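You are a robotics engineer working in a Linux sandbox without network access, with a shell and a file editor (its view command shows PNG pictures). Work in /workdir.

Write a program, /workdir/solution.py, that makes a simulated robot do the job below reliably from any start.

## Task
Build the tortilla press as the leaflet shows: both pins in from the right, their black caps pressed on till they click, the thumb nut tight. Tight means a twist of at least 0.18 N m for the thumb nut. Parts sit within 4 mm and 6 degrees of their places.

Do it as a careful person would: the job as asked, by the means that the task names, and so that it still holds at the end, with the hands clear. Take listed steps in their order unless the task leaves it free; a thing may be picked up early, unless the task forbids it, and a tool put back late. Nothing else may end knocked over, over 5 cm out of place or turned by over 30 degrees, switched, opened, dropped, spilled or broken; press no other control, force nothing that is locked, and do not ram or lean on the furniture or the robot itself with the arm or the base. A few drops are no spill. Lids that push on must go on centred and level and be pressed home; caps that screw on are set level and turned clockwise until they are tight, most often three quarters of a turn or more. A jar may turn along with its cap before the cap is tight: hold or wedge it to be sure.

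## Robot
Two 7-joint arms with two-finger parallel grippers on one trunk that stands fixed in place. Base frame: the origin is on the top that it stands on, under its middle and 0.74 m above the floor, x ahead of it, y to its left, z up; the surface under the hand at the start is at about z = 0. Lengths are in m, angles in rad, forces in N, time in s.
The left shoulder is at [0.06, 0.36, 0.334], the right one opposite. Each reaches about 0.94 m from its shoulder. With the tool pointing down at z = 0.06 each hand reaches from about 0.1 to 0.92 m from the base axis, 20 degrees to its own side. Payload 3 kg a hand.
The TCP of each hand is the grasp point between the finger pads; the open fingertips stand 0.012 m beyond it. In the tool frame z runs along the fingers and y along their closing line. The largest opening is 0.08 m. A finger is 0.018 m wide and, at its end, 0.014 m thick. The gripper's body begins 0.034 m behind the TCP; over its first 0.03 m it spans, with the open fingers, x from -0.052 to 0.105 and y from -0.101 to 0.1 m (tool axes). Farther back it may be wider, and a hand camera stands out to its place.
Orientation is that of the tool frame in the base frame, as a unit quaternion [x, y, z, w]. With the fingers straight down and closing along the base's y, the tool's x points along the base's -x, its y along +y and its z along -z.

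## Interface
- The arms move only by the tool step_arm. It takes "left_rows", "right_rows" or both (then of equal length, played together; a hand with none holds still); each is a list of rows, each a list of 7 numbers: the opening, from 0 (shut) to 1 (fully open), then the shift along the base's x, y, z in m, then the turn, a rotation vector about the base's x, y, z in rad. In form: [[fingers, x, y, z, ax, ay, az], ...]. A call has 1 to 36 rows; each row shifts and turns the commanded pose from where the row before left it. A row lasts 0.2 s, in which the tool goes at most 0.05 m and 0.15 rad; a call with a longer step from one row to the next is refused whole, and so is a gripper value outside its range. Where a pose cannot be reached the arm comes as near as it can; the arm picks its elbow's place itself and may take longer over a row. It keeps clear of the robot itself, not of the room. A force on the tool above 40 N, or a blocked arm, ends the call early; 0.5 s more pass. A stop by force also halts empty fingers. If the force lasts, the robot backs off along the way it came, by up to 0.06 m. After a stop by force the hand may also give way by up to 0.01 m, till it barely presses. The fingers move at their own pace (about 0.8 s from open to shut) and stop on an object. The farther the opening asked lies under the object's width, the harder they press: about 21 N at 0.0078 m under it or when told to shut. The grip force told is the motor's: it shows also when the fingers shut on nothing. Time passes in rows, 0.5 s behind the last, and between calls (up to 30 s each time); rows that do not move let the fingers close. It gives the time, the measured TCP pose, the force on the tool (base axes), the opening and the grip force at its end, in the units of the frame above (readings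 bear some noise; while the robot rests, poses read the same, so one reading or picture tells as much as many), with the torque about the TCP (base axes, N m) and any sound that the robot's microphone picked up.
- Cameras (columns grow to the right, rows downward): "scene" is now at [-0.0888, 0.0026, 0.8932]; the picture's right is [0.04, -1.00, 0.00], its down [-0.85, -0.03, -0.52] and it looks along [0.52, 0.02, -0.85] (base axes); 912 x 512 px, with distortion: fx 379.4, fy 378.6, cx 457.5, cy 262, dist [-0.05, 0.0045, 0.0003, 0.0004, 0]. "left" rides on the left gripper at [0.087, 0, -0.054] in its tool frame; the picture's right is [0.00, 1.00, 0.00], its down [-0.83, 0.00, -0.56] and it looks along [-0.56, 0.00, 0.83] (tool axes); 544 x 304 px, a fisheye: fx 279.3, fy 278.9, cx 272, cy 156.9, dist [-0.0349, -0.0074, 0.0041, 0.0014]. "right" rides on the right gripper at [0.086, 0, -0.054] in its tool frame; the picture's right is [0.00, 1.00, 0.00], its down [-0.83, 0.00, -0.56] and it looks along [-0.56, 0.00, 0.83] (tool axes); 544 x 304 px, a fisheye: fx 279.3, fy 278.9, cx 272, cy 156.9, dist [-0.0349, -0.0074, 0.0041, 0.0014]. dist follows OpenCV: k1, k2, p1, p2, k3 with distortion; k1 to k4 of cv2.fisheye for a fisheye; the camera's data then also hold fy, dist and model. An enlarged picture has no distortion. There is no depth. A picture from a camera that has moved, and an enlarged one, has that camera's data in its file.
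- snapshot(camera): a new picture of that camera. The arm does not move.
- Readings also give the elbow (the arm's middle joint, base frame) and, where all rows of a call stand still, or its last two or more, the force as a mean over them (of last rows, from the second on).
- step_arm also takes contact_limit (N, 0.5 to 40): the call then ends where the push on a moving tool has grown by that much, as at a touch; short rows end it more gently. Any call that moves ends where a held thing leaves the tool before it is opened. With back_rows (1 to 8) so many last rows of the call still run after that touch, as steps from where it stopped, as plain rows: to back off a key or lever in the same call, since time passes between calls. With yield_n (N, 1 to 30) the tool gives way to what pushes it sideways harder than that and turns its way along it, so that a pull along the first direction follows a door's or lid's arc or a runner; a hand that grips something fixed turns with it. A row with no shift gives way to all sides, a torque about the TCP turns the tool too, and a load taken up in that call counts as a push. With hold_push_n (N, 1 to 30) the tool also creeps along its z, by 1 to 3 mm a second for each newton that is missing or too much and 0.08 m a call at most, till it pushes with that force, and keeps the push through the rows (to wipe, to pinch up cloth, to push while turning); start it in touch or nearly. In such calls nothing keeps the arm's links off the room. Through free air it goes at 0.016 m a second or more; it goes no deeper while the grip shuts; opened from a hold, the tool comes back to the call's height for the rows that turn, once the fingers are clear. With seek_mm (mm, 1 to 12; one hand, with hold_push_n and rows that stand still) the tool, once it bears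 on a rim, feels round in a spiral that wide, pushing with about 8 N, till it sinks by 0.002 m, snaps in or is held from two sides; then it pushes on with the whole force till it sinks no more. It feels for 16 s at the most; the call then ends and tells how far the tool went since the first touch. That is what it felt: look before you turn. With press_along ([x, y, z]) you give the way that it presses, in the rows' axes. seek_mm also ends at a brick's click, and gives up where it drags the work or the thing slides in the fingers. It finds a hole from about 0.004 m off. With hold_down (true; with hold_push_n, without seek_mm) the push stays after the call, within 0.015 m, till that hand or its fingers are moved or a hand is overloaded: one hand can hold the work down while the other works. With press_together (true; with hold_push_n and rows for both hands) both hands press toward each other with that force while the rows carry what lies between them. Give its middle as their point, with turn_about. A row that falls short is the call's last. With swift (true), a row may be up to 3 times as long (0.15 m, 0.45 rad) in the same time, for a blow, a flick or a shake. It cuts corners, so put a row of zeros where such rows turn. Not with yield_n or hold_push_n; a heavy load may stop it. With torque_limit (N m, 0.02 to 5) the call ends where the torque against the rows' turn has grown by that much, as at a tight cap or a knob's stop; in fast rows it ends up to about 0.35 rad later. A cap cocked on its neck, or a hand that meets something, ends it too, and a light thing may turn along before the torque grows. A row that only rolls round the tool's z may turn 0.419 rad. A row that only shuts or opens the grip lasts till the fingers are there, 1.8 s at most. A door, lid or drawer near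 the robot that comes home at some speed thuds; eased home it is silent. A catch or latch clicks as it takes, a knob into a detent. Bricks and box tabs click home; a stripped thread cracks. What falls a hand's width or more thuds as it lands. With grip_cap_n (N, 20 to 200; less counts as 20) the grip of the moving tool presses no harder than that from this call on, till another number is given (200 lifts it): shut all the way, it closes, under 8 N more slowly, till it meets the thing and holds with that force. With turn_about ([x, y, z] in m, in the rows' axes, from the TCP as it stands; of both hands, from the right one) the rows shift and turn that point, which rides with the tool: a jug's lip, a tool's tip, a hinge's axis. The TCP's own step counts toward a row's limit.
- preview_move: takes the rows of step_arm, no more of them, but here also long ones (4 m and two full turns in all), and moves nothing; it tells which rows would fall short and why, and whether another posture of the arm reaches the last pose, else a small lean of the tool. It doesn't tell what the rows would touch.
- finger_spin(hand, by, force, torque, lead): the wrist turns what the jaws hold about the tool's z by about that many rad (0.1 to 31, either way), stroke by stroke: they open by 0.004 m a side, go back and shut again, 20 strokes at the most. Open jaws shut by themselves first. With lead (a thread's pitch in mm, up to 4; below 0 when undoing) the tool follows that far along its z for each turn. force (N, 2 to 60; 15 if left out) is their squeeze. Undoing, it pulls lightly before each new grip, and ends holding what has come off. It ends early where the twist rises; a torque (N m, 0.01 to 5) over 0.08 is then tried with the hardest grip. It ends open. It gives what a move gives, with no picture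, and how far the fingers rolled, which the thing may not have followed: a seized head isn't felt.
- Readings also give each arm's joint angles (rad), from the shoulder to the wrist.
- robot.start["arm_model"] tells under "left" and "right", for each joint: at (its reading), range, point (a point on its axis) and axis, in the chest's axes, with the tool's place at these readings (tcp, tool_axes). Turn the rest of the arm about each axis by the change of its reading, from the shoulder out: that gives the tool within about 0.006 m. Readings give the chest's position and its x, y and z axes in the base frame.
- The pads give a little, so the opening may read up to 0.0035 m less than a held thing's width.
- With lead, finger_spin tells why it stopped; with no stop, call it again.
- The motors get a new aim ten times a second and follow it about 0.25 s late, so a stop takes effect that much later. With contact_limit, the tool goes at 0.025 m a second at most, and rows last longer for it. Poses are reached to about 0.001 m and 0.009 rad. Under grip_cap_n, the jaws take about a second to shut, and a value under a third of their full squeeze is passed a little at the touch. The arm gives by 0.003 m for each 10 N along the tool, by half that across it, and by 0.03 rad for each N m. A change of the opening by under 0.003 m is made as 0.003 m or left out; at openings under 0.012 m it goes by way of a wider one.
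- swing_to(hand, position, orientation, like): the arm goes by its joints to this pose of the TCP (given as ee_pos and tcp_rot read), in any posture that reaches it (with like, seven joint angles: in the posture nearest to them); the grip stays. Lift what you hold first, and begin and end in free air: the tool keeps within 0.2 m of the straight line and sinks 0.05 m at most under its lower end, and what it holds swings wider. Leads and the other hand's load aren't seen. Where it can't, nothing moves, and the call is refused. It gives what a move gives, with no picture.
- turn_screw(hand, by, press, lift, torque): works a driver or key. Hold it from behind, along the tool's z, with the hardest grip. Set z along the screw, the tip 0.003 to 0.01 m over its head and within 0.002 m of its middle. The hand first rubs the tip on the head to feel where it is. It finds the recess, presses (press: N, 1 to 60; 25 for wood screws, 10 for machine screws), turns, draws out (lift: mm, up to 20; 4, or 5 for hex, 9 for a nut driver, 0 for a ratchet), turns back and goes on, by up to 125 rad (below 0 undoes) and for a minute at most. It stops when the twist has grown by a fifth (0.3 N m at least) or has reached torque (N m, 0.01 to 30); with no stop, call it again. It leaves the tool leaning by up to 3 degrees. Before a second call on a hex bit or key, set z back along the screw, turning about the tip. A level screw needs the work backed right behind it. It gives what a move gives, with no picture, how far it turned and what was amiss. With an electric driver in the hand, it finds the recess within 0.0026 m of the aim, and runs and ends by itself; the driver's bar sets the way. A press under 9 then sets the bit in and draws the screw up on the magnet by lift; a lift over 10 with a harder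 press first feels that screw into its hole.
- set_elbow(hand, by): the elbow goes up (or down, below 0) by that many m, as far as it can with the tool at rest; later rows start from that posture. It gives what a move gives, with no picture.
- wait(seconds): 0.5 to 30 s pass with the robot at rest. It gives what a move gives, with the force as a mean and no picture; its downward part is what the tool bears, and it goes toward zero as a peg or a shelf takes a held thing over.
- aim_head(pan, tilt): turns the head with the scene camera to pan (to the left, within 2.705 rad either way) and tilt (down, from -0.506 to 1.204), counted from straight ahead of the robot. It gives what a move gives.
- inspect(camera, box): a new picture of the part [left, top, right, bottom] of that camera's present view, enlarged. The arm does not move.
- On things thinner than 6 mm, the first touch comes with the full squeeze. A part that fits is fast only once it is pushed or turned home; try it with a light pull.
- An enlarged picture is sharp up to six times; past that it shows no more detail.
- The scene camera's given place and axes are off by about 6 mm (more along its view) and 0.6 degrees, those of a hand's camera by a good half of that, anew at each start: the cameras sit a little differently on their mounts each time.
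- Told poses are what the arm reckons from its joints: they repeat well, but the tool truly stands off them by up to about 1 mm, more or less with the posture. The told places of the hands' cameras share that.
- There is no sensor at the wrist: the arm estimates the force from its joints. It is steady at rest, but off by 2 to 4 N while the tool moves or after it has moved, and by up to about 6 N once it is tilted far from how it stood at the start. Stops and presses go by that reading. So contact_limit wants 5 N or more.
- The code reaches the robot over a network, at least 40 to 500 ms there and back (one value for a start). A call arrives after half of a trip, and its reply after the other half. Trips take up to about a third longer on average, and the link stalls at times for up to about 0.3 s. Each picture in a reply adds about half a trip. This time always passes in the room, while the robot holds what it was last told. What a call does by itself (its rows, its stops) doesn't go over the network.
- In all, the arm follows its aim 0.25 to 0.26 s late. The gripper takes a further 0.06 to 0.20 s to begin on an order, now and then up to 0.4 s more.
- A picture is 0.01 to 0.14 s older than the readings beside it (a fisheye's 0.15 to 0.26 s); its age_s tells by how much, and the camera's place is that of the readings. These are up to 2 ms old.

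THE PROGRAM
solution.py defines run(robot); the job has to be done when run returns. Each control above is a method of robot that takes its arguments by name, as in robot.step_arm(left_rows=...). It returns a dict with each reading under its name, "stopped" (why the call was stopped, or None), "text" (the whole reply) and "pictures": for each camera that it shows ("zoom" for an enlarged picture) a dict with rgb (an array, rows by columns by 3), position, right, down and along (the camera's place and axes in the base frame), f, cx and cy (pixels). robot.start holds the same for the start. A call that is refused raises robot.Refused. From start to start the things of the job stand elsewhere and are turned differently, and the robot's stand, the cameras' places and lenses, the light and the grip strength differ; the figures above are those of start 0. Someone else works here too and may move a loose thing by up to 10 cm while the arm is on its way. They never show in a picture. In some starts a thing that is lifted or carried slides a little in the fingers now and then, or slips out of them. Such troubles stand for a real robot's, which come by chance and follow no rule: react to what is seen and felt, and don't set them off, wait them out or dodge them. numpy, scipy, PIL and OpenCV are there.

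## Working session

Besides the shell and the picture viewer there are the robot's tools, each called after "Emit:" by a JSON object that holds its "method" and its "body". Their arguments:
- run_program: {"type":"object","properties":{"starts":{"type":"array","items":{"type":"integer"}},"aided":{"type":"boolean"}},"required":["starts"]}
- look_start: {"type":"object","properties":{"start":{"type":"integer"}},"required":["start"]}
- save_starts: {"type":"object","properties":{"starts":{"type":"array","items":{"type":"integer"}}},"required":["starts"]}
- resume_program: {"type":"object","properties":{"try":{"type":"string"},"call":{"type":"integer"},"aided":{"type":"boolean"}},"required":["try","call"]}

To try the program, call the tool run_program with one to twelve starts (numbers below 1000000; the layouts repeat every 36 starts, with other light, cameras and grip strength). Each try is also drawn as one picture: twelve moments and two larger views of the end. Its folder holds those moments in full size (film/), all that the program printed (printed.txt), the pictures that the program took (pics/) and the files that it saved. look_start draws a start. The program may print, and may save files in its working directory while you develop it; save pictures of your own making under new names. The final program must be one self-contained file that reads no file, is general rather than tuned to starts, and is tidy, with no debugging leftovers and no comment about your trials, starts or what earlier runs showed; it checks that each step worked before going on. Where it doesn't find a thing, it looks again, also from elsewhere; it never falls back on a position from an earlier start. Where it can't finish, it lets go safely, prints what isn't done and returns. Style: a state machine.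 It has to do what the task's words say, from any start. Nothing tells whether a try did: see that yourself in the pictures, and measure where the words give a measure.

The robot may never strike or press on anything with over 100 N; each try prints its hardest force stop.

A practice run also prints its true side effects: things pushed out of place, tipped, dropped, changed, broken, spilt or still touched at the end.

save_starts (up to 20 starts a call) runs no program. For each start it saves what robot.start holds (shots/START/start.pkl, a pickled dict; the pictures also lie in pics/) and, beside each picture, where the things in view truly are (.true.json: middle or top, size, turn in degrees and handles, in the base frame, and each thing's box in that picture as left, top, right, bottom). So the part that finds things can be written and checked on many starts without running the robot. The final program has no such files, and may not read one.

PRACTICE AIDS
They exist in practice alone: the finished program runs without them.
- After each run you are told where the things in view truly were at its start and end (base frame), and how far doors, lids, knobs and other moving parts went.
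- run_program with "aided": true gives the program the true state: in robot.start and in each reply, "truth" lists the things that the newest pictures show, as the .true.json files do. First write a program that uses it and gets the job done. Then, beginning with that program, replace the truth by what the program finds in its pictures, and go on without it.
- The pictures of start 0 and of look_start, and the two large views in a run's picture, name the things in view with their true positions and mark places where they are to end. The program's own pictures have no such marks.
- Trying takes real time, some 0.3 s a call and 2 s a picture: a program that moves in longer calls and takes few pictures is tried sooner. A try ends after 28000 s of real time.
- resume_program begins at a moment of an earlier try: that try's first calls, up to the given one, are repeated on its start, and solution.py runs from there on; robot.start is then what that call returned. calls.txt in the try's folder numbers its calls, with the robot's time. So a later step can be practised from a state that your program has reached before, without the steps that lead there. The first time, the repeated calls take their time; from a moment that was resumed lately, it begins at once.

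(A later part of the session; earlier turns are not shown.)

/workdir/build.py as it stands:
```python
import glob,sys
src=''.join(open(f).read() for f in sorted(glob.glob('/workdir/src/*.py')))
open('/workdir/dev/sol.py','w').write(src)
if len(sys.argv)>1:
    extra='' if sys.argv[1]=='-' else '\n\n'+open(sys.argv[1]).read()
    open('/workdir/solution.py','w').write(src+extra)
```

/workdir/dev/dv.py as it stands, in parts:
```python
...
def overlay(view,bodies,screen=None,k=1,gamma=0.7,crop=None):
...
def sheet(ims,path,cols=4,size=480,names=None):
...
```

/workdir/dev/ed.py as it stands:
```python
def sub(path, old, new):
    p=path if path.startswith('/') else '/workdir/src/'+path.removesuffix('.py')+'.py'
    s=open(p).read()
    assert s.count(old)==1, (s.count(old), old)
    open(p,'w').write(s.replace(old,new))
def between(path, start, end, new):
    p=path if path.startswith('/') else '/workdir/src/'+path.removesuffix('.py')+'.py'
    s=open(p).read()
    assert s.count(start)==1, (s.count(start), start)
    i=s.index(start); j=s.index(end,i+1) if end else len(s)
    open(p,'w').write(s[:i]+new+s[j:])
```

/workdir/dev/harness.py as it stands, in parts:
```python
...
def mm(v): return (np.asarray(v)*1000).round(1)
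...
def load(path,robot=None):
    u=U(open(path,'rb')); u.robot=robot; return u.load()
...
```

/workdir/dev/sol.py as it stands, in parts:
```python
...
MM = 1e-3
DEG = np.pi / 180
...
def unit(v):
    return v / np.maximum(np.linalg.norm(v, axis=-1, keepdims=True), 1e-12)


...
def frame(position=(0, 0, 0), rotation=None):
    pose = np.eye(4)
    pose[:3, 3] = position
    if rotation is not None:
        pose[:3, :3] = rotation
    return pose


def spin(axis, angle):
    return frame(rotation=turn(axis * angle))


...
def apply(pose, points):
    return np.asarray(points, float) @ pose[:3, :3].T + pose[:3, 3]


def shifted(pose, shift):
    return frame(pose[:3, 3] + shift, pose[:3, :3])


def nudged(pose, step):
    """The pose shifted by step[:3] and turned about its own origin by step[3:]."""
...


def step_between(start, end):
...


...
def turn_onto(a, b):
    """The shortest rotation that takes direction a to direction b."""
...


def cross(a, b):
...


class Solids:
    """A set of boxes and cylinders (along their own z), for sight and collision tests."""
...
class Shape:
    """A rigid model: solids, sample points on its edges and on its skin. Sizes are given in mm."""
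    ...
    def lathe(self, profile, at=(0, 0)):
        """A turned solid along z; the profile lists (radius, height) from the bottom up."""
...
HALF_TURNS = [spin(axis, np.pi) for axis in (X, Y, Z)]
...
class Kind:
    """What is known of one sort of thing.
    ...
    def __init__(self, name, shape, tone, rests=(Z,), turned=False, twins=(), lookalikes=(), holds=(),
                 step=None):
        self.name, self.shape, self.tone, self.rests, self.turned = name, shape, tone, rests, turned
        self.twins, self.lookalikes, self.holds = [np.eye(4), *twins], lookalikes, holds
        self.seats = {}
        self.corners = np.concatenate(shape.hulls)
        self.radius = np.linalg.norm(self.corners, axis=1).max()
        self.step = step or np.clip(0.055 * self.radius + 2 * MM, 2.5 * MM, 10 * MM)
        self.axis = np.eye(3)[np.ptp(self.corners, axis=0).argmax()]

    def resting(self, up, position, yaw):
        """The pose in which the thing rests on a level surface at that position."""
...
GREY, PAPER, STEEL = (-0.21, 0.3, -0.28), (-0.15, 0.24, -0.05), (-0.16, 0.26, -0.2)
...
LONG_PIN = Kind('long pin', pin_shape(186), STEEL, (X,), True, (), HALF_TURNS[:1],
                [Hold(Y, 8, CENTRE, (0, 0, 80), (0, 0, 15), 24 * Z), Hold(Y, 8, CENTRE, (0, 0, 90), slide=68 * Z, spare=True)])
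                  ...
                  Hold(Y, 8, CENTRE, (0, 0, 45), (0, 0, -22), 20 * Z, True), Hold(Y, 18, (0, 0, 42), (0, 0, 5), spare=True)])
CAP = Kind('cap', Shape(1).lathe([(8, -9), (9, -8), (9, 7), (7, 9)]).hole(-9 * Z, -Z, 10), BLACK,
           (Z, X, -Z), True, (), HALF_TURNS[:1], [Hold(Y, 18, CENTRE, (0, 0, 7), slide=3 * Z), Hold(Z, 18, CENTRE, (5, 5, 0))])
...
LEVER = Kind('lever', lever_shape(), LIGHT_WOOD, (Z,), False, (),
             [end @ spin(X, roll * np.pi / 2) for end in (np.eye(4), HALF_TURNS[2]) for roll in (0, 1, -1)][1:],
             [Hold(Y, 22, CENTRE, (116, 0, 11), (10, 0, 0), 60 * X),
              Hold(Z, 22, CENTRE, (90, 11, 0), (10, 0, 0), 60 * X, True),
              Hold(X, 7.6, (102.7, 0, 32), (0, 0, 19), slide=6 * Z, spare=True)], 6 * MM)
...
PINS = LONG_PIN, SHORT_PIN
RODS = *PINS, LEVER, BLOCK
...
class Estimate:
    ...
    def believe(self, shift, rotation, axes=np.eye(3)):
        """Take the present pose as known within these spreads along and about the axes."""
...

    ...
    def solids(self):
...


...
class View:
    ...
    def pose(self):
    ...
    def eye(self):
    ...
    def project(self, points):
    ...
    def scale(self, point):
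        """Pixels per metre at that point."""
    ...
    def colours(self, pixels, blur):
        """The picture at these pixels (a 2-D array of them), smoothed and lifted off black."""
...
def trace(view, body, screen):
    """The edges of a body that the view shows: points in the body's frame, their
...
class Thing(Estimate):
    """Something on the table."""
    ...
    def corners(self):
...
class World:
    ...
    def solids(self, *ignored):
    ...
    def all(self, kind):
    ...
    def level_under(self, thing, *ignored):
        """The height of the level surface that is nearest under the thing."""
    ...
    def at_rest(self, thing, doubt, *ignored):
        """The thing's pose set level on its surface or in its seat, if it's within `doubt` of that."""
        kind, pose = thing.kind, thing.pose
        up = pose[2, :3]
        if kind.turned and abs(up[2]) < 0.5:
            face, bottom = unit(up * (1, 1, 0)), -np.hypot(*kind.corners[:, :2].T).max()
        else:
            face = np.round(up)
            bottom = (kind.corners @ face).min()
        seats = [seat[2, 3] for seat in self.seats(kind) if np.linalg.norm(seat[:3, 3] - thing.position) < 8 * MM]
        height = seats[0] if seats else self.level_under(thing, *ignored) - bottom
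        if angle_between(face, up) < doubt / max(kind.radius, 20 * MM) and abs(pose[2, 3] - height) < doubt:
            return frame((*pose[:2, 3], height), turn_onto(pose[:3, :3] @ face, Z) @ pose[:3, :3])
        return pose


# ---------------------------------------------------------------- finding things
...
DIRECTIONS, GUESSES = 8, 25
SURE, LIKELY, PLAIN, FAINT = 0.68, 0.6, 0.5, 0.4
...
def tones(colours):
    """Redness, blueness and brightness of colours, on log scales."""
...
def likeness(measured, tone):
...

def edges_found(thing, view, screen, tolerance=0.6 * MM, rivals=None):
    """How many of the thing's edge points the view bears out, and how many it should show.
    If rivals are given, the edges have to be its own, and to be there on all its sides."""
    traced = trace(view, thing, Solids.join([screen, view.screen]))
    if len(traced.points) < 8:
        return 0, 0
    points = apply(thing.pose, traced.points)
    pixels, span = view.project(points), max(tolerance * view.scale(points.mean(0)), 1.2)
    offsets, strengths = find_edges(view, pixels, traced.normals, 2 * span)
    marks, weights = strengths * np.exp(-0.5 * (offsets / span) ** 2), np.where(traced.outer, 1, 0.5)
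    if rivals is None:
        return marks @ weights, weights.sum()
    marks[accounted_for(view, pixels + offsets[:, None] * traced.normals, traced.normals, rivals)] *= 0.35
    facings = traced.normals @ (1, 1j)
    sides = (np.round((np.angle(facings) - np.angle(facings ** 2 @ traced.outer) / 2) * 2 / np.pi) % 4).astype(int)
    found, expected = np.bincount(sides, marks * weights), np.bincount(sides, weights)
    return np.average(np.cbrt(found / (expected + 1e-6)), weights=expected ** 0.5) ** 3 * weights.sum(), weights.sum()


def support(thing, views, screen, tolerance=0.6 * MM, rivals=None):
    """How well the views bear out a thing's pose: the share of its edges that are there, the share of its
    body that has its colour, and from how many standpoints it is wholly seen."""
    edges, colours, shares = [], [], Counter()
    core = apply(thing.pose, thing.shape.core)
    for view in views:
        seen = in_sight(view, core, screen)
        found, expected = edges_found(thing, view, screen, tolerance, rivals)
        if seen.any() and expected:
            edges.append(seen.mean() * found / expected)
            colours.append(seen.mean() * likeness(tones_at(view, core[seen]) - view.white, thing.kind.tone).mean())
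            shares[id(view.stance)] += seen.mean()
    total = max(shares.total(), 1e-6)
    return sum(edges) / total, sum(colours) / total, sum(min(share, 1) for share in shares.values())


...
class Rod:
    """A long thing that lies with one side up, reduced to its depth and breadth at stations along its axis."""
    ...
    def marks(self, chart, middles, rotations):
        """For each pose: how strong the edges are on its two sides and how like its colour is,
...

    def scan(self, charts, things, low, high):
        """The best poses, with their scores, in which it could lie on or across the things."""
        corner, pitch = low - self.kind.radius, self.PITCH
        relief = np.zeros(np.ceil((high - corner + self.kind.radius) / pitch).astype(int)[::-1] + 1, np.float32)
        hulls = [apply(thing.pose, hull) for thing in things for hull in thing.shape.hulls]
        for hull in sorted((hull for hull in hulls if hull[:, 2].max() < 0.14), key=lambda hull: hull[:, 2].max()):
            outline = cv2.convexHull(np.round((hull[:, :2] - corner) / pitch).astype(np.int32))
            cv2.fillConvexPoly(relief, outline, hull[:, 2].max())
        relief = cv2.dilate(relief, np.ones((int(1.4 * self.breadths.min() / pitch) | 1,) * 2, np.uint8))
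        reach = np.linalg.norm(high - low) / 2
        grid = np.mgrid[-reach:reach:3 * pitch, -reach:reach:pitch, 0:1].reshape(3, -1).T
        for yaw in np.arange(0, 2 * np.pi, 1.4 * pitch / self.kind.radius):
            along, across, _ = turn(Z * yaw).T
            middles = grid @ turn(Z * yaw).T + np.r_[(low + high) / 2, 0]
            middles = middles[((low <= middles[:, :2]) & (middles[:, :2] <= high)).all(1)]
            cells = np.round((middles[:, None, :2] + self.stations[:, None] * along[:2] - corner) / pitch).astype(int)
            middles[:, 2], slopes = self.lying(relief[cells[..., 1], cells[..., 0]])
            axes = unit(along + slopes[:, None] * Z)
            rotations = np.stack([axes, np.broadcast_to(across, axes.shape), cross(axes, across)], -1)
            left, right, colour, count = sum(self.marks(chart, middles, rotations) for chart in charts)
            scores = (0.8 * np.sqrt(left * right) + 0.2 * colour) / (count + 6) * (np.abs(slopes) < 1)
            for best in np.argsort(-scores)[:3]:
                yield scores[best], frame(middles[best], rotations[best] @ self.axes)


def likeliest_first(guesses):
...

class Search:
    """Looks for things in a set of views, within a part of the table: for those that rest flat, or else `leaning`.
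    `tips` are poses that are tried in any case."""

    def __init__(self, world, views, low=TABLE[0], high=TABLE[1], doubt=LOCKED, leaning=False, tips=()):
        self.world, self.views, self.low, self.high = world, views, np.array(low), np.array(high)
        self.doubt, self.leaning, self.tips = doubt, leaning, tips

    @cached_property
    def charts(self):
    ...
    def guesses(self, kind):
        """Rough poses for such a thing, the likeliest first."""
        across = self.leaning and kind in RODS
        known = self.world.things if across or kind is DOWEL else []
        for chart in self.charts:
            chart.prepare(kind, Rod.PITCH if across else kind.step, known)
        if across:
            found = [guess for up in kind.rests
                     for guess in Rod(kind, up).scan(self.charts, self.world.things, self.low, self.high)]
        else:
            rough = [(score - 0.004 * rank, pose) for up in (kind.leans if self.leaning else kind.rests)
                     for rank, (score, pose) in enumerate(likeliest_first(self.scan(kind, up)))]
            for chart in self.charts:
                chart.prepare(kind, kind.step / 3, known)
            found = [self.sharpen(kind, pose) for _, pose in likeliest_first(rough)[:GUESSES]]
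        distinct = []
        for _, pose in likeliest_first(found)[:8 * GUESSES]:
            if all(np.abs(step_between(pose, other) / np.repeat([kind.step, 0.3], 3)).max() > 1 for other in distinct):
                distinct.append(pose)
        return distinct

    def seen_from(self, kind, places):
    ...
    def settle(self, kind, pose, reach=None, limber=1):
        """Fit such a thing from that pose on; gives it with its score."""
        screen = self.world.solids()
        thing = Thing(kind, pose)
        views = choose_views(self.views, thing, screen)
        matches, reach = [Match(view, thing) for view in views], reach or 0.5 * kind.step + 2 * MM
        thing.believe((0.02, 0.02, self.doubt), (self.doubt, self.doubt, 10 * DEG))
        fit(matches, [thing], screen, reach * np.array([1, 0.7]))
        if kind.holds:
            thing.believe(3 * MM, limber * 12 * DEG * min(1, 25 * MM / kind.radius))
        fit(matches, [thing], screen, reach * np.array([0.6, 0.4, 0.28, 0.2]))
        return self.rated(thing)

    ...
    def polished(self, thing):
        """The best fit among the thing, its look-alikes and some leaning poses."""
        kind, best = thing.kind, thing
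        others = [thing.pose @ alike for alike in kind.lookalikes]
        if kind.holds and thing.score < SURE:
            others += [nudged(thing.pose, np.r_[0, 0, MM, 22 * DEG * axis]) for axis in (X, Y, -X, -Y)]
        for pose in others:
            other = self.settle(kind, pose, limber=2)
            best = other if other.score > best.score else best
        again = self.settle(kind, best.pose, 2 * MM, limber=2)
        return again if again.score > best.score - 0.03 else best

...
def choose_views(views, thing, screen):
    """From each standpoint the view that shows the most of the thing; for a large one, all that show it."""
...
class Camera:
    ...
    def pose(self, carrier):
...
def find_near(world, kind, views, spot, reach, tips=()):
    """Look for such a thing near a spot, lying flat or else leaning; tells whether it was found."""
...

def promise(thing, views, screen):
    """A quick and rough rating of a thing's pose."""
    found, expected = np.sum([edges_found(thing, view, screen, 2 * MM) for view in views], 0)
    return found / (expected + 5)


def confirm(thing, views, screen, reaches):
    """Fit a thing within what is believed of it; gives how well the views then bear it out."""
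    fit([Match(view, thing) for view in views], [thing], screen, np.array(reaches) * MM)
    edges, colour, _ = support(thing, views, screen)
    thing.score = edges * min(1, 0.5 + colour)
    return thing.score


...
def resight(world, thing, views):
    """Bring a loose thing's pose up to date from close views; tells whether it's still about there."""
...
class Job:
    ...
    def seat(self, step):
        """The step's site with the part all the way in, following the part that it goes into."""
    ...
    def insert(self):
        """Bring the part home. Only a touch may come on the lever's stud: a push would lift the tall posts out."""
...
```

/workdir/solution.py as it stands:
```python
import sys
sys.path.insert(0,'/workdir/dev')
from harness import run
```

```bash
cd /workdir/dev; cat > t90.py <<'E'
from harness import *
import harness, dv
def see(run,n): return load(f'/workdir/runs/{run}/fits/{n:04}_see.pkl')
def crop(v,t,im,m=25):
    p=v.project(t.corners); lo=np.maximum(p.min(0)-m,0).astype(int); hi=np.minimum(p.max(0)+m,v.size).astype(int); c=(lo+hi)//2; h=(hi-lo).max()//2
    return np.array(Image.fromarray(im).crop((c[0]-h,c[1]-h,c[0]+h,c[1]+h)).resize((500,500),Image.BICUBIC))
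from PIL import Image
if __name__=='__main__':
    ims=[]
    for run,n,pos,ax in (('046_start78',396,(429,-220.3,14.8),(1,0.03,0)),('046_start78',320,(606,247.5,15),(-0.02,1,0))):
        world,thing,views=see(run,n)
        for v in views:
            t=Thing(LONG_PIN,frame(np.array(pos)*MM,turn_onto(Z,unit(np.array(ax,float))))).believe(2*MM,1*DEG)
            s=confirm(t,views,world.solids(thing),[2,1.5,1]); print(s,mm(t.position),support(t,[v],world.solids(thing),MM),v.f,v.size, v.scale(t.position)*MM)
            ims+=[crop(v,t,v.rgb),crop(v,t,overlay(v,[t],Solids()))]
    dv.sheet(ims,'/workdir/v/a.png',4,400)
E
python3 t90.py
```

```text
0.5990627850656534 [ 429.1 -220.5   15.2] (np.float64(0.6873073751540049), np.float64(0.8398429751396179), np.float64(1.0)) 423.9 [544 544] 1.390606996256749
0.5990627850656534 [ 429.1 -220.5   15.2] (np.float64(0.5585301088073148), np.float64(0.8270183801651001), np.float64(1.0)) 353.5 [544 544] 1.1507805099095616
0.5207608813889671 [606.1 247.6  14. ] (np.float64(0.6786080025086043), np.float64(0.8848708868026733), np.float64(1.0)) 409.6 [544 544] 1.3761530138512905
0.5207608813889671 [606.1 247.6  14. ] (np.float64(0.3995064256251066), np.float64(0.770492672920227), np.float64(1.0)) 348.4 [544 544] 1.1743525564058594
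```

View /workdir/v/a.png

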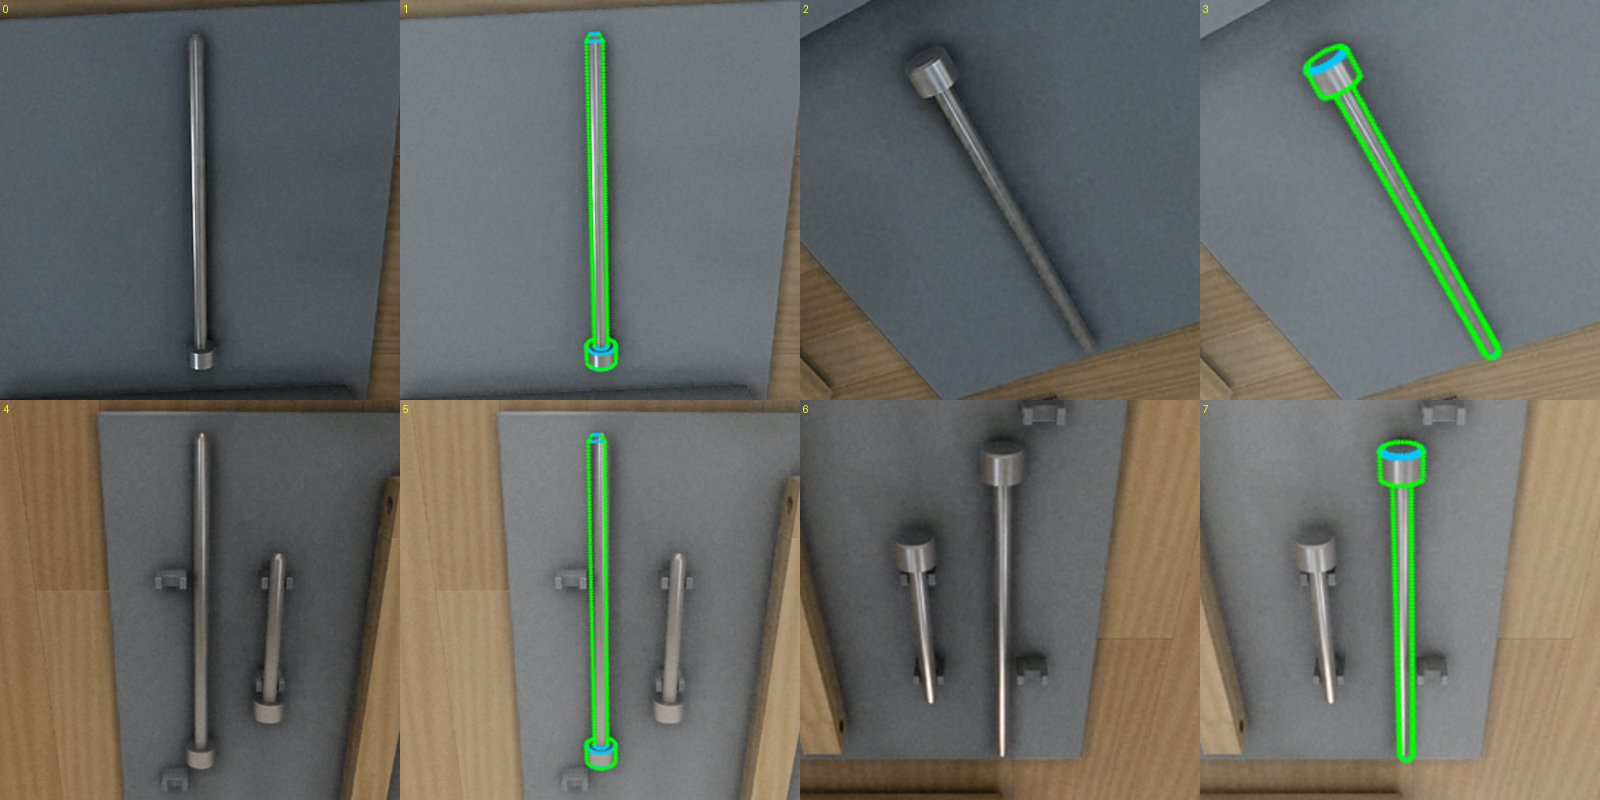

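```bash
cd /workdir/dev; cp -r ../src ../src_046; cat > t91.py <<'E'
from t90 import *
CASES=[('046_start78',320,(606,247.5,12.5),'+y'),('046_start78',366,(583.6,206.6,9),'+y'),('046_start78',396,(429,-220.4,12.5),'+x'),('046_start78',444,None,''),
('046_start79',231,(587.4,207.5,9),'+y'),('046_start79',253,(468.5,-167.8,22.2),'+x'),('046_start79',324,(584,193,27),'+y'),
('046_start80',363,(530,135,11),''),('046_start80',377,(544,129,10),''),('046_start81',327,(404,251.6,34),''),('046_start81',369,(487,173.5,18),''),
('046_start82',417,None,''),('046_start85',441,None,''),('046_start85',496,(540,178,21),'')]
extra=[(r,int(os.path.basename(f)[:4]),None,'') for r in ('046_start82',) for f in sorted(glob.glob(f'/workdir/runs/{r}/fits/02*_find.pkl'))[:1]]
CASES+=extra+[('045_start74',310,(585,176,25),''),('045_start76',397,None,'')]
if __name__=='__main__':
    sel=[int(a) for a in sys.argv[1:]] or range(len(CASES)); ims=[]
    for i in sel:
        run,n,truth,_=CASES[i]
        try: world,thing,views=see(run,n)
        except FileNotFoundError: print(i,run,n,'no file'); continue
        kind,spot=thing.kind,thing.position; t0=time.time(); k=len(world.things)
        ok=resight(world,thing,views); r=(ok,round(thing.score,2),mm(thing.position).round().tolist()) if ok else False
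        t1=time.time(); f=find_near(world,kind,views,spot,0.05); t=world.things[-1] if f else None
        print(i,run[-2:],n,kind.name,'resight',r,'%.0fs'%(t1-t0),'| near',f and (round(t.score,2),mm(t.position).round(1).tolist(),(t.pose[:3,:3]@kind.axis).round(2).tolist(),t.pose[2,:3].round(2).tolist()),'%.0fs'%(time.time()-t1),'truth',truth,flush=True)
        ims+=[crop(v,t,overlay(v,[t],Solids())) if t else v.rgb for v in views[:2]]
    dv.sheet(ims,'/workdir/v/a.png',6,266)
E
ls ../runs/045_start74/fits | grep "^03[0-2].*see"; ls ../runs/045_start76/fits | grep "^039.*see"; ls ../runs/046_start82/fits | grep "^02.*find"; time python3 t91.py 2>&1 | cut -c1-230
```

```text
0310_see.pkl
0397_see.pkl
0207_find.pkl
0 78 320 long pin resight (np.True_, np.float64(0.57), [606.0, 248.0, 15.0]) 0s | near False 7s truth (606, 247.5, 12.5)
1 78 366 long pin resight (np.True_, np.float64(0.6), [586.0, 207.0, 13.0]) 0s | near (np.float64(0.56), [584.4, 206.9, 11.1], [-0.01, 1.0, 0.05], [0.93, 0.37, 0.05]) 5s truth (583.6, 206.6, 9)
2 78 396 long pin resight False 0s | near (np.float64(0.56), [417.3, -220.6, 15.2], [-1.0, -0.03, -0.02], [0.92, -0.39, -0.02]) 5s truth (429, -220.4, 12.5)
3 78 444 long pin resight False 0s | near False 5s truth None
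4 79 231 long pin resight (np.True_, np.float64(0.55), [589.0, 207.0, 16.0]) 0s | near (np.float64(0.59), [587.2, 209.0, 9.3], [-0.01, 1.0, 0.03], [1.0, 0.0, 0.03]) 5s truth (587.4, 207.5, 9)
5 79 253 long pin resight (np.True_, np.float64(0.52), [467.0, -168.0, 35.0]) 0s | near False 5s truth (468.5, -167.8, 22.2)
6 79 324 long pin resight False 0s | near False 6s truth (584, 193, 27)
7 80 363 block resight False 0s | near (np.float64(0.86), [529.8, 135.2, 11.1], [-1.0, 0.01, 0.0], [0.28, 0.0, 0.96]) 1s truth (530, 135, 11)
8 80 377 block resight False 0s | near (np.float64(0.85), [543.6, 129.3, 9.8], [1.0, -0.02, -0.0], [-0.22, -0.0, 0.97]) 5s truth (544, 129, 10)
9 81 327 block resight False 0s | near (np.float64(0.91), [403.0, 252.0, 34.1], [0.8, -0.46, -0.38], [0.0, -0.38, 0.92]) 3s truth (404, 251.6, 34)
10 81 369 lever resight False 0s | near (np.float64(0.74), [487.0, 173.5, 18.2], [0.97, 0.24, 0.0], [0.0, -1.0, -0.01]) 2s truth (487, 173.5, 18)
11 82 417 lever resight False 0s | near False 6s truth None
12 85 441 block resight False 0s | near False 4s truth None
13 85 496 block resight False 0s | near False 5s truth (540, 178, 21)
14 82 207 long pin resight False 0s | near (np.float64(0.56), [613.3, 202.5, 10.6], [0.25, 0.97, 0.05], [1.0, 0.0, 0.05]) 5s truth None
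15 74 310 long pin resight False 0s | near False 4s truth (585, 176, 25)
16 76 397 lever resight False 0s | near (np.float64(0.72), [489.8, 46.6, 99.2], [0.98, 0.21, -0.0], [-0.0, -1.0, -0.01]) 6s truth None
real	1m22.942s
user	1m22.816s
sys	0m0.390s
```

```bash
cd /workdir/dev; cat > /tmp/e.py <<'E'
import sys; sys.path.insert(0,'/workdir/dev')
from ed import *
sub('20_parts',"""        self.axis = np.eye(3)[np.ptp(self.corners, axis=0).argmax()]
""","""        self.axis = np.eye(3)[np.ptp(self.corners, axis=0).argmax()]
        self.spans = np.array([np.linalg.norm(np.cross(self.corners, axis), axis=1).max() for axis in (X, Y, Z)])
""")
sub('35_world',"""        up = pose[2, :3]
        if kind.turned and abs(up[2]) < 0.5:
            face, bottom = unit(up * (1, 1, 0)), -np.hypot(*kind.corners[:, :2].T).max()
        else:
            face = np.round(up)
            bottom = (kind.corners @ face).min()
        seats = [seat[2, 3] for seat in self.seats(kind) if np.linalg.norm(seat[:3, 3] - thing.position) < 8 * MM]
        height = seats[0] if seats else self.level_under(thing, *ignored) - bottom
""","""        seats = [seat[2, 3] for seat in self.seats(kind) if np.linalg.norm(seat[:3, 3] - thing.position) < 8 * MM]
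        up = pose[2, :3]
        face = unit(up * (1, 1, 0)) if kind.turned and abs(up[2]) < 0.5 else np.round(up)
        if kind in PINS and not seats:
            face = unit(face + Z * 5 * MM / (2 * kind.radius - 14 * MM))
        height = seats[0] if seats else self.level_under(thing, *ignored) - (kind.corners @ face).min()
""")
sub('40_find',"""    def scan(self, charts, things, low, high):
        \"\"\"The best poses, with their scores, in which it could lie on or across the things.\"\"\"
""","""    def scores(self, charts, middles, rotations):
        left, right, colour, count = sum(self.marks(chart, middles, rotations) for chart in charts)
        return (0.8 * np.sqrt(left * right) + 0.2 * colour) / (count + 6)

    def sharpen(self, charts, pose):
        \"\"\"The best pose close to a rough one, with its score.\"\"\"
        middle, rotation, random = pose[:3, 3], pose[:3, :3] @ self.axes.T, np.random.default_rng(0)
        spans = np.abs(self.axes) @ self.kind.spans
        for spread in np.array([6, 6, 4, 3, 2, 1]) * MM:
            steps = np.r_[np.zeros((1, 6)), random.normal(0, spread, (1200, 6))]
            middles = middle + steps[:, :3] @ rotation.T
            rotations = rotation @ Rotation.from_rotvec(steps[:, 3:] / spans).as_matrix()
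            scores = self.scores(charts, middles, rotations)
            middle, rotation = middles[scores.argmax()], rotations[scores.argmax()]
        return scores.max(), frame(middle, rotation @ self.axes)

    def scan(self, charts, things, low, high):
        \"\"\"The best poses, with their scores, in which it could lie on or across the things.\"\"\"
""")
sub('40_find',"""            left, right, colour, count = sum(self.marks(chart, middles, rotations) for chart in charts)
            scores = (0.8 * np.sqrt(left * right) + 0.2 * colour) / (count + 6) * (np.abs(slopes) < 1)
""","""            scores = self.scores(charts, middles, rotations) * (np.abs(slopes) < 1)
""")
sub('40_find',"""            found = [guess for up in kind.rests
                     for guess in Rod(kind, up).scan(self.charts, self.world.things, self.low, self.high)]
""","""            rods = [Rod(kind, up) for up in kind.rests]
            rough = [guess for rod in rods for guess in rod.scan(self.charts, self.world.things, self.low, self.high)]
            found = [rods[0].sharpen(self.charts, pose) for pose in distinct(rough, kind)[:GUESSES]]
""")
sub('40_find',"""        distinct = []
        for _, pose in likeliest_first(found)[:8 * GUESSES]:
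            if all(np.abs(step_between(pose, other) / np.repeat([kind.step, 0.3], 3)).max() > 1 for other in distinct):
                distinct.append(pose)
        return distinct
""","""        return distinct(found, kind)
""")
sub('40_find',"""class Search:
""","""def distinct(guesses, kind):
    \"\"\"The poses of the likeliest guesses, without those that are much like an earlier one.\"\"\"
    poses = []
    for _, pose in likeliest_first(guesses)[:8 * GUESSES]:
        if all(np.abs(step_between(pose, other) / np.repeat([kind.step, 0.3], 3)).max() > 1 for other in poses):
            poses.append(pose)
    return poses


def in_line_with(thing, views, screen):
    \"\"\"Other likely poses of a rod on the same line: either way round, slid along it and rolled.\"\"\"
    kind, rolled = thing.kind, []

    def merit(pose):
        return promise(Thing(kind, pose), views, screen)

    for end in [np.eye(4), *kind.lookalikes[:1]]:
        pose = max((thing.pose @ frame(kind.axis * shift) @ end for shift in np.arange(-24, 25, 3) * MM), key=merit)
        rolls = [0] if kind.turned else range(0, 360 if kind is LEVER else 180, 15)
        rolled += sorted((pose @ spin(kind.axis, roll * DEG) for roll in rolls), key=merit)[-2:]
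    return rolled


class Search:
""")
sub('20_parts',"""             [end @ spin(X, roll * np.pi / 2) for end in (np.eye(4), HALF_TURNS[2]) for roll in (0, 1, -1)][1:],
""","""             [end @ spin(X, roll * np.pi / 2) for end in (HALF_TURNS[2], np.eye(4)) for roll in (0, 1, -1)][:],
""") if 0 else None
sub('20_parts',"[end @ spin(X, roll * np.pi / 2) for end in (np.eye(4), HALF_TURNS[2]) for roll in (0, 1, -1)][1:],",
 "[end @ spin(X, roll * np.pi / 2) for roll in (0, 1, -1) for end in (np.eye(4), HALF_TURNS[2])][1:],")
sub('40_find',"""            thing.believe(3 * MM, limber * 12 * DEG * min(1, 25 * MM / kind.radius))
""","""            thing.believe(3 * MM, limber * 12 * DEG * np.minimum(1, 25 * MM / kind.spans), thing.pose[:3, :3])
""")
sub('40_find',"""        if kind.holds and thing.score < SURE:
            others += [nudged(thing.pose, np.r_[0, 0, MM, 22 * DEG * axis]) for axis in (X, Y, -X, -Y)]
""","""        if kind in RODS and thing.score < 0.8:
            screen = self.world.solids()
            others += in_line_with(thing, choose_views(self.views, thing, screen), screen)
        elif kind.holds and thing.score < SURE:
            others += [nudged(thing.pose, np.r_[0, 0, MM, 22 * DEG * axis]) for axis in (X, Y, -X, -Y)]
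""")
# promise moves before its first use
sub('85_sight','''def promise(thing, views, screen):
    """A quick and rough rating of a thing's pose."""
    found, expected = np.sum([edges_found(thing, view, screen, 2 * MM) for view in views], 0)
    return found / (expected + 5)


''','')
sub('40_find','''def support(thing''','''def promise(thing, views, screen):
    """A quick and rough rating of a thing's pose."""
    found, expected = sum((np.array(edges_found(thing, view, screen, 2 * MM)) for view in views), np.zeros(2))
    return found / (expected + 5)


def support(thing''')
E
python3 /tmp/e.py && cd .. && python3 build.py && cd dev && sed -i 's/^def crop/def fl(x): return eval(repr(x).replace("np.float64","").replace("np.True_","True"))\ndef crop/' t90.py && sed -i "s/'resight',r,/'resight',fl(r),/; s/f and (round(t.score,2)/f and (fl(round(t.score,2))/" t91.py && (python3 t91.py 0 1 2 3 4 5 6 14 > /tmp/o1 2>&1 & python3 t91.py 7 8 9 10 11 12 13 15 16 > /tmp/o2 2>&1; wait; cat /tmp/o1 /tmp/o2 | cut -c1-200)
```

```text
0 78 320 long pin resight (True, 0.57, [606.0, 248.0, 12.0]) 0s | near False 6s truth (606, 247.5, 12.5)
1 78 366 long pin resight (True, 0.65, [586.0, 207.0, 12.0]) 0s | near False 10s truth (583.6, 206.6, 9)
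2 78 396 long pin resight False 0s | near (0.56, [417.3, -220.6, 15.7], [-1.0, -0.02, -0.03], [0.82, -0.57, -0.03]) 7s truth (429, -220.4, 12.5)
3 78 444 long pin resight False 0s | near False 8s truth None
4 79 231 long pin resight (True, 0.55, [589.0, 207.0, 16.0]) 0s | near (0.58, [587.3, 209.0, 9.7], [-0.01, 1.0, 0.03], [0.71, 0.7, 0.03]) 8s truth (587.4, 207.5, 9)
5 79 253 long pin resight False 0s | near False 6s truth (468.5, -167.8, 22.2)
6 79 324 long pin resight False 0s | near False 7s truth (584, 193, 27)
14 82 207 long pin resight False 0s | near False 7s truth None
7 80 363 block resight False 0s | near (0.86, [529.8, 135.2, 11.1], [-1.0, 0.01, 0.0], [0.28, 0.0, 0.96]) 1s truth (530, 135, 11)
8 80 377 block resight False 0s | near (0.84, [543.5, 129.4, 9.9], [1.0, -0.02, -0.0], [-0.23, -0.0, 0.97]) 5s truth (544, 129, 10)
9 81 327 block resight False 0s | near (0.77, [401.2, 252.8, 30.7], [-0.77, 0.44, 0.46], [-0.02, 0.46, 0.89]) 4s truth (404, 251.6, 34)
10 81 369 lever resight False 0s | near (0.74, [487.0, 173.5, 18.2], [0.97, 0.24, 0.0], [0.0, -1.0, -0.01]) 2s truth (487, 173.5, 18)
11 82 417 lever resight False 0s | near (0.67, [546.8, 101.9, 62.9], [0.46, -0.8, 0.38], [0.38, 0.26, -0.89]) 9s truth None
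12 85 441 block resight False 0s | near (0.83, [540.1, 174.3, 21.4], [-0.08, -1.0, -0.0], [0.84, -0.0, -0.54]) 5s truth None
13 85 496 block resight False 0s | near (0.72, [540.2, 174.1, 21.2], [-0.08, -1.0, 0.0], [-0.83, 0.0, 0.56]) 1s truth (540, 178, 21)
15 74 310 long pin resight False 0s | near False 5s truth (585, 176, 25)
16 76 397 lever resight False 0s | near (0.74, [489.6, 46.5, 99.2], [-0.98, -0.21, 0.0], [0.0, -0.01, -1.0]) 6s truth None
```

```bash
cd /workdir/dev; cat > t92.py <<'E'
from t90 import *
CASES=[('046_start78',n) for n in (305,307,341,343,370,390,400,402,489)]+[('046_start79',n) for n in (235,298,300)]+[('046_start82',n) for n in (211,213)]
if __name__=='__main__':
    ims=[]
    for run,n in CASES:
        try: world,thing,views=see(run,n)
        except FileNotFoundError: print(run,n,'no file'); continue
        b=thing.pose; t0=time.time(); ok=resight(world,thing,views); t=thing
        print(run[-2:],n,len(views),'%.1f px/mm'%(views[-1].scale(t.position)*MM),ok,'%.2f'%t.score,mm(b[:3,3]),'->',mm(t.position),t.pose[:3,2].round(3),'%.1fs'%(time.time()-t0))
        ims.append(overlay(views[-1],[t],Solids()))
    dv.sheet(ims,'/workdir/v/a.png',5,320)
E
python3 t92.py
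```

```text
78 305 1 3.4 px/mm True 0.73 [621.3 289.1  22. ] -> [620.3 288.6  22.1] [-0.  1.  0.] 0.1s
78 307 2 4.1 px/mm True 0.75 [620.3 288.6  22.1] -> [620.4 288.6  22. ] [-0.  1.  0.] 0.2s
78 341 1 3.1 px/mm True 0.52 [606.5 247.6  12.8] -> [606.1 247.9  12.6] [-0.02  1.    0.03] 0.2s
78 343 2 3.4 px/mm True 0.51 [606.1 247.6  15. ] -> [606.1 247.8  12.7] [-0.02  1.    0.03] 0.3s
78 370 1 3.6 px/mm True 0.65 [584.4 206.9  11.1] -> [583.6 207.8   8.8] [-0.    1.   -0.01] 0.1s
78 390 1 3.8 px/mm False 0.82 [ 429.5 -224.8   14.1] -> [ 429.5 -224.8   14.1] [ 1. -0. -0.] 0.1s
78 400 1 3.5 px/mm True 0.52 [ 417.3 -220.6   15.2] -> [ 417.2 -220.4   14.9] [-1.   -0.02 -0.03] 0.1s
78 402 2 3.7 px/mm True 0.52 [ 417.7 -220.4   14.9] -> [ 417.7 -220.4   15.3] [-1.   -0.03 -0.01] 0.1s
78 489 1 3.6 px/mm False 0.66 [583.8 203.9  11.4] -> [583.8 203.9  11.4] [ 0.01 -1.   -0.01] 0.1s
79 235 1 3.6 px/mm True 0.67 [587.2 209.    9.3] -> [587.5 209.6   6.5] [0.   1.   0.03] 0.1s
79 298 1 4.2 px/mm True 0.68 [ 469.6 -168.2   21.7] -> [ 468.7 -167.8   22.7] [0.97 0.17 0.16] 0.1s
79 300 2 4.3 px/mm True 0.69 [ 468.7 -167.8   22.7] -> [ 468.5 -167.8   22.2] [0.97 0.17 0.17] 0.2s
82 211 1 3.3 px/mm True 0.54 [613.3 202.5  10.6] -> [612.6 202.7  11.4] [0.26 0.96 0.05] 0.1s
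82 213 2 3.5 px/mm True 0.65 [612.6 202.7  11.4] -> [612.5 202.6  12.4] [0.26 0.96 0.03] 0.2s
```

View /workdir/v/a.png

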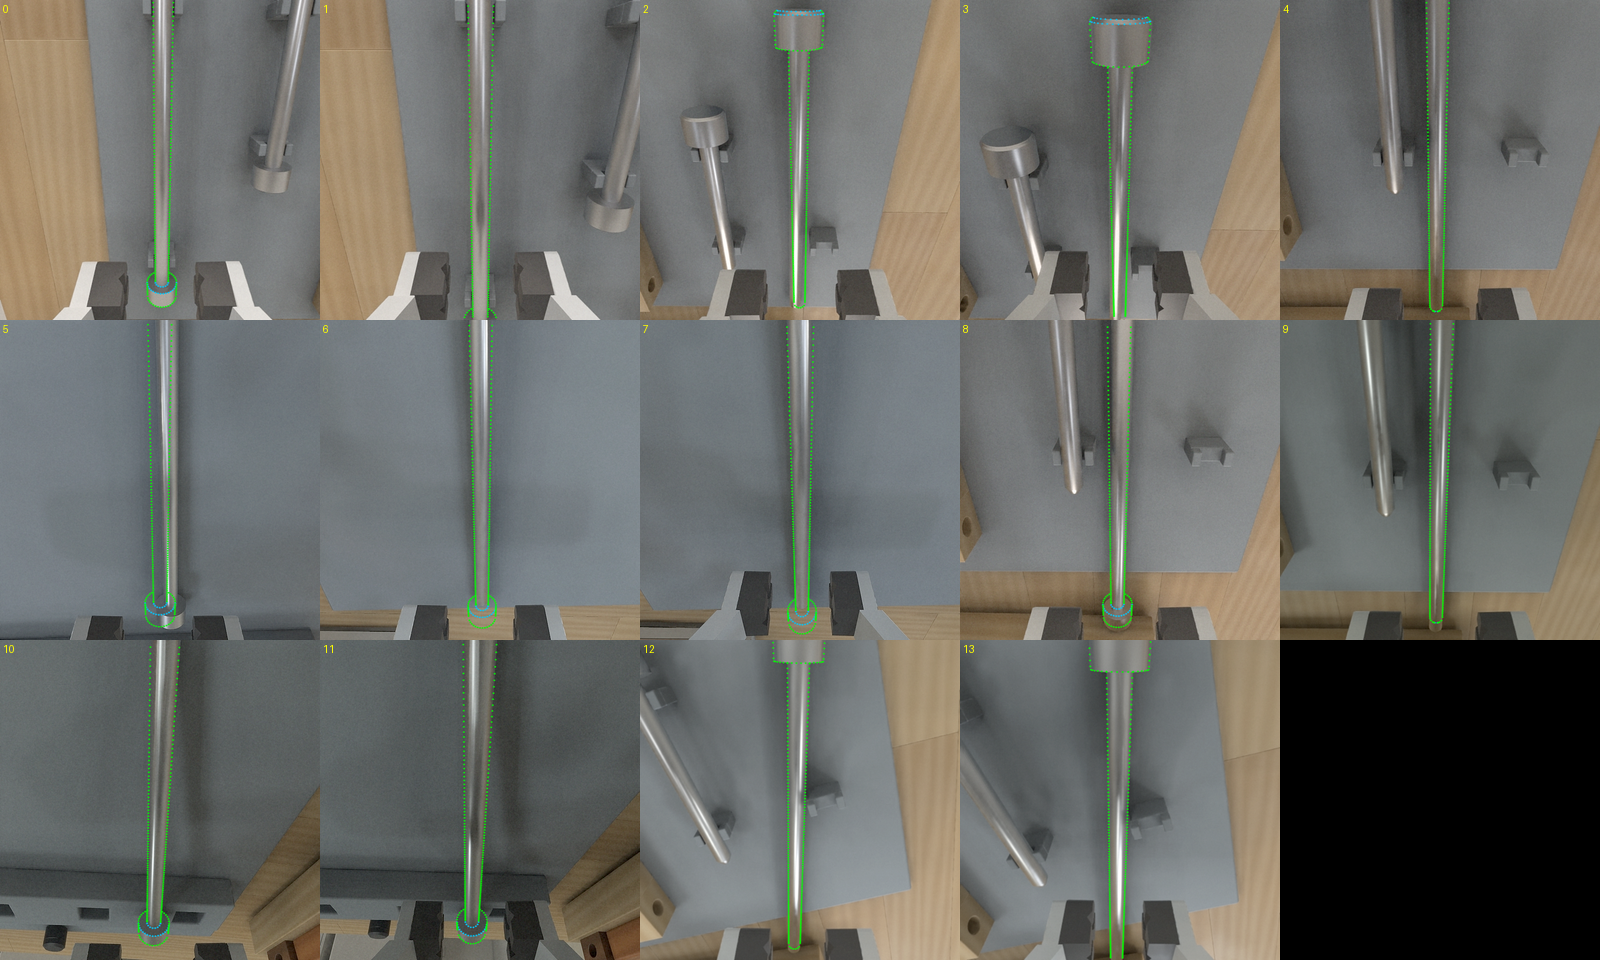

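```bash
cd /workdir/dev; cat > t93.py <<'E'
from t90 import *
import matplotlib; matplotlib.use('Agg')
E
python3 -c "import matplotlib" 2>&1 | tail -1; cat > t93.py <<'E'
from t90 import *
np.set_printoptions(linewidth=200,suppress=True)
for run,n,vi in (('046_start78',343,1),('046_start78',402,1),('046_start79',300,1),('046_start82',213,1),('046_start78',320,1),('046_start78',396,1)):
    world,t,views=see(run,n)
    if n==396: t.pose=frame(np.array((429,-220.3,12.5))*MM,turn_onto(Z,unit(np.array((1,0.03,0.029)))))
    resight(world,t,views); v=views[vi]
    ax=t.pose[:3,2]; side=unit(np.cross(ax,t.position-v.eye))
    s=np.arange(-30,50,2.)[:,None,None]*MM; o=np.arange(-8,8.1,1)[None,:,None]*MM
    T=tones(v.colours(v.project(t.position+s*ax+o*side),1)); T=T-T[:,[0,-1]].mean((0,1))
    print(run[-2:],n,'%.1f px/mm'%(v.scale(t.position)*MM),'noise',T[:,0].std(0).round(3))
    for k,name in enumerate('RBL'): print('  ',name,(100*T[...,k].mean(0)).round().astype(int))
E
python3 t93.py
```

```text
ModuleNotFoundError: No module named 'matplotlib'
78 343 3.4 px/mm noise [0.01 0.01 0.24]
   R [0 0 0 1 1 2 3 3 5 4 5 7 7 2 0 0 0]
   B [ 0  0  0  0  0 -1 -2 -1 -4 -2 -2 -7 -7 -2  0  0  0]
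   L [-3 -2  6  9  5  8 18 34 58 93 82 40 11  2 -4 -1  3]
78 402 3.7 px/mm noise [0.01 0.01 0.06]
   R [ 2  3  3  3  3  6  9  8  7  6  8  5  0 -1 -2 -2 -2]
   B [-3 -4 -4 -4 -3 -5 -9 -8 -6 -5 -6 -4  2  3  3  3  3]
   L [ -1  -6 -11 -17  -9  18  34  36  39  40  34  18  -2  -8  -5  -2   1]
79 300 4.3 px/mm noise [0.02 0.01 0.21]
   R [-1 -1 -1 -1  1  4  3  4  6  7  7 11  7  0  0  0  1]
   B [  1   1   1   1  -1  -4  -2  -4  -7  -8  -9 -13  -8   0  -1  -1  -1]
   L [ 6  5  3  3 12 41 86 37 12 18 43 42  5 -4 -4 -6 -6]
82 213 3.5 px/mm noise [0.   0.01 0.3 ]
   R [ 0  0  0  0  2  5  5  5  5  8 12  8  1  0  0  0  0]
   B [  0   0   0   0  -1  -4  -3  -2  -4  -9 -13  -9  -1   0   0   0   0]
   L [  2  -2  -8 -14   3  23  70  86  81  40  24  10  -3  -9  -5  -3  -2]
78 320 1.2 px/mm noise [0.01 0.01 0.2 ]
   R [0 0 0 0 1 2 3 4 4 4 5 5 6 4 2 1 0]
   B [-1  0  0  0 -1 -2 -2 -2 -2 -2 -2 -3 -4 -3 -1  0  1]
   L [  3  -3  -8 -13 -14  -6  14  40  63  77  73  47  14  -4  -8  -6  -3]
78 396 1.1 px/mm noise [0.01 0.01 0.02]
   R [-1 -1 -1 -1  0  2  4  6  7  7  8  8  7  5  2  1  1]
   B [ 1  2  2  2  1 -1 -4 -5 -6 -6 -7 -8 -7 -5 -3 -2 -1]
   L [ -3  -7 -13 -17 -17  -8   7  21  31  37  34  26  14  -1  -8  -4   3]
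```

```bash
cd /workdir/dev; cat > /tmp/e.py <<'E'
import sys; sys.path.insert(0,'/workdir/dev')
from ed import *
sub('40_find',"""    if rivals is None:
        return marks @ weights, weights.sum()
""","""    if thing.kind in PINS and tolerance >= MM:
        marks = np.maximum(marks, traced.outer * sheen(view, points, traced.normals))
    if rivals is None:
        return marks @ weights, weights.sum()
""")
sub('40_find',"""def edges_found(""",'''def sheen(view, points, normals):
    """Steel shades off toward its outline: how much brighter and warmer it is just inside these points of it."""
    offsets = np.outer([view.f / np.linalg.norm(points - view.eye, axis=1)], (-2.5 * MM, 1.5 * MM))
    inside, outside = tones(view.colours(view.project(points) + offsets.T[..., None] * normals, 1)) - view.white
    return 0.9 * np.clip((inside - outside) @ (6, -6, 3), 0, 1) * likeness(inside, (*STEEL[:2], 0.2))


def edges_found(''')
sub('85_sight',"""def confirm(thing, views, screen, reaches):""","""def confirm(thing, views, screen, reaches, tolerance=0.6 * MM):""")
sub('85_sight',"""    edges, colour, _ = support(thing, views, screen)
""","""    edges, colour, _ = support(thing, views, screen, tolerance)
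""")
E
python3 /tmp/e.py; cd ..; python3 build.py; cd dev;  cat > t94.py <<'E'
from t90 import *
for run,n in (('046_start78',343),('046_start78',402),('046_start79',300),('046_start82',213),('046_start78',320),('046_start78',396),('046_start78',307)):
    world,t,views=see(run,n)
    if n in(396,402): t.pose=frame(np.array((429,-220.3,12.5))*MM,turn_onto(Z,unit(np.array((1,0.03,0.029)))))
    resight(world,t,views); sc=world.solids(t)
    r=lambda p:np.round(support(Thing(t.kind,p),views,sc,MM)[0],2)
    v=views[-1]; tr=trace(v,t,Solids()); P=apply(t.pose,tr.points); ins=tones(v.colours((v.project(P)-2.5*MM*v.scale(t.position)*tr.normals)[None],1))[0]-v.white
    print(run[-2:],n,'right',r(t.pose),'flip',max(r(t.pose@frame(Z*s*MM)@HALF_TURNS[0]) for s in range(-24,25,3)),'slid',[float(r(t.pose@frame(Z*s*MM))) for s in (-12,-6,-3,3,6,12)],'aside',[float(r(shifted(t.pose,unit(np.cross(t.pose[:3,2],Z))*s*MM))) for s in (-10,-4,-2,2,4,10)],np.median(ins,0).round(2))
E
python3 t94.py
```

```text
78 343 right 0.63 flip 0.57 slid [0.53, 0.54, 0.56, 0.56, 0.57, 0.59] aside [0.29, 0.48, 0.56, 0.55, 0.45, 0.24] [-0.14  0.26 -0.29]
78 402 right 0.82 flip 0.7 slid [0.77, 0.8, 0.81, 0.8, 0.79, 0.79] aside [0.22, 0.36, 0.53, 0.41, 0.3, 0.16] [-0.14  0.25 -0.18]
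79 300 right 0.82 flip 0.82 slid [0.77, 0.76, 0.79, 0.78, 0.74, 0.72] aside [0.31, 0.44, 0.57, 0.44, 0.41, 0.24] [-0.14  0.26 -0.37]
82 213 right 0.76 flip 0.72 slid [0.66, 0.66, 0.7, 0.69, 0.69, 0.71] aside [0.21, 0.36, 0.5, 0.45, 0.44, 0.22] [-0.12  0.23 -0.33]
78 320 right 0.67 flip 0.61 slid [0.61, 0.61, 0.63, 0.64, 0.61, 0.61] aside [0.16, 0.47, 0.68, 0.52, 0.4, 0.31] [-0.15  0.28 -0.14]
78 396 right 0.68 flip 0.64 slid [0.6, 0.63, 0.64, 0.64, 0.6, 0.6] aside [0.19, 0.5, 0.59, 0.48, 0.39, 0.22] [-0.17  0.29 -0.26]
78 307 right 0.82 flip 0.82 slid [0.76, 0.76, 0.77, 0.78, 0.75, 0.76] aside [0.19, 0.36, 0.38, 0.55, 0.36, 0.19] [-0.14  0.24 -0.15]
```

```bash
cd /workdir/dev; cat > /tmp/e.py <<'E'
import sys; sys.path.insert(0,'/workdir/dev')
from ed import *
sub('20_parts',"""CAP = Kind('cap'""","""PIN_HEAD = Kind('pin head', Shape(1).lathe([(9, -12), (9, -1), (8, 0)]), STEEL, turned=True)
CAP = Kind('cap'""")
sub('40_find',"if thing.kind in PINS and tolerance >= MM:","if thing.kind.tone is STEEL and tolerance >= MM:")
sub('40_find','''def support(thing''','''def head_bonus(thing, views, screen):
    """What speaks for (or against) a pin's head being where its pose has it."""
    if thing.kind not in PINS:
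        return 0
    head = Thing(PIN_HEAD, thing.pose @ frame(Z * thing.kind.corners[:, 2].max()))
    return 0.5 * sum((found - 0.4 * expected) / (expected + 10) for view in views
                     for found, expected in [edges_found(head, view, screen, MM)]) / max(len(views), 1)


def support(thing''')
E
python3 /tmp/e.py; cd ..; python3 build.py; cd dev; sed -i 's/r=lambda p:.*/r=lambda p:np.round(head_bonus(Thing(t.kind,p),views,sc),2)/' t94.py; python3 t94.py
```

```text
78 343 right 0.12 flip -0.05 slid [-0.05, -0.06, -0.03, -0.04, -0.05, 0.06] aside [-0.01, -0.0, 0.04, 0.07, 0.01, -0.04] [-0.14  0.26 -0.29]
78 402 right 0.0 flip -0.04 slid [0.0, 0.0, 0.0, 0.0, 0.0, 0.0] aside [0.0, 0.0, 0.0, 0.0, 0.0, 0.0] [-0.14  0.25 -0.18]
79 300 right 0.17 flip 0.0 slid [0.08, 0.05, 0.1, 0.08, 0.03, 0.01] aside [-0.01, -0.02, -0.01, -0.02, -0.04, -0.03] [-0.14  0.26 -0.37]
82 213 right 0.12 flip 0.0 slid [-0.06, -0.1, -0.07, -0.09, -0.06, 0.0] aside [-0.05, -0.01, 0.04, 0.05, -0.01, -0.05] [-0.12  0.23 -0.33]
78 320 right 0.07 flip -0.07 slid [0.01, -0.01, -0.01, 0.01, -0.01, 0.01] aside [-0.07, 0.04, 0.06, 0.06, 0.01, -0.06] [-0.15  0.28 -0.14]
78 396 right 0.09 flip -0.03 slid [0.0, 0.0, 0.01, -0.01, -0.05, -0.04] aside [-0.07, 0.04, 0.05, 0.05, 0.0, -0.03] [-0.17  0.29 -0.26]
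78 307 right 0.11 flip 0.0 slid [0.03, -0.01, 0.01, 0.02, -0.03, 0.02] aside [-0.06, -0.05, -0.03, -0.01, -0.04, -0.07] [-0.14  0.24 -0.15]
```

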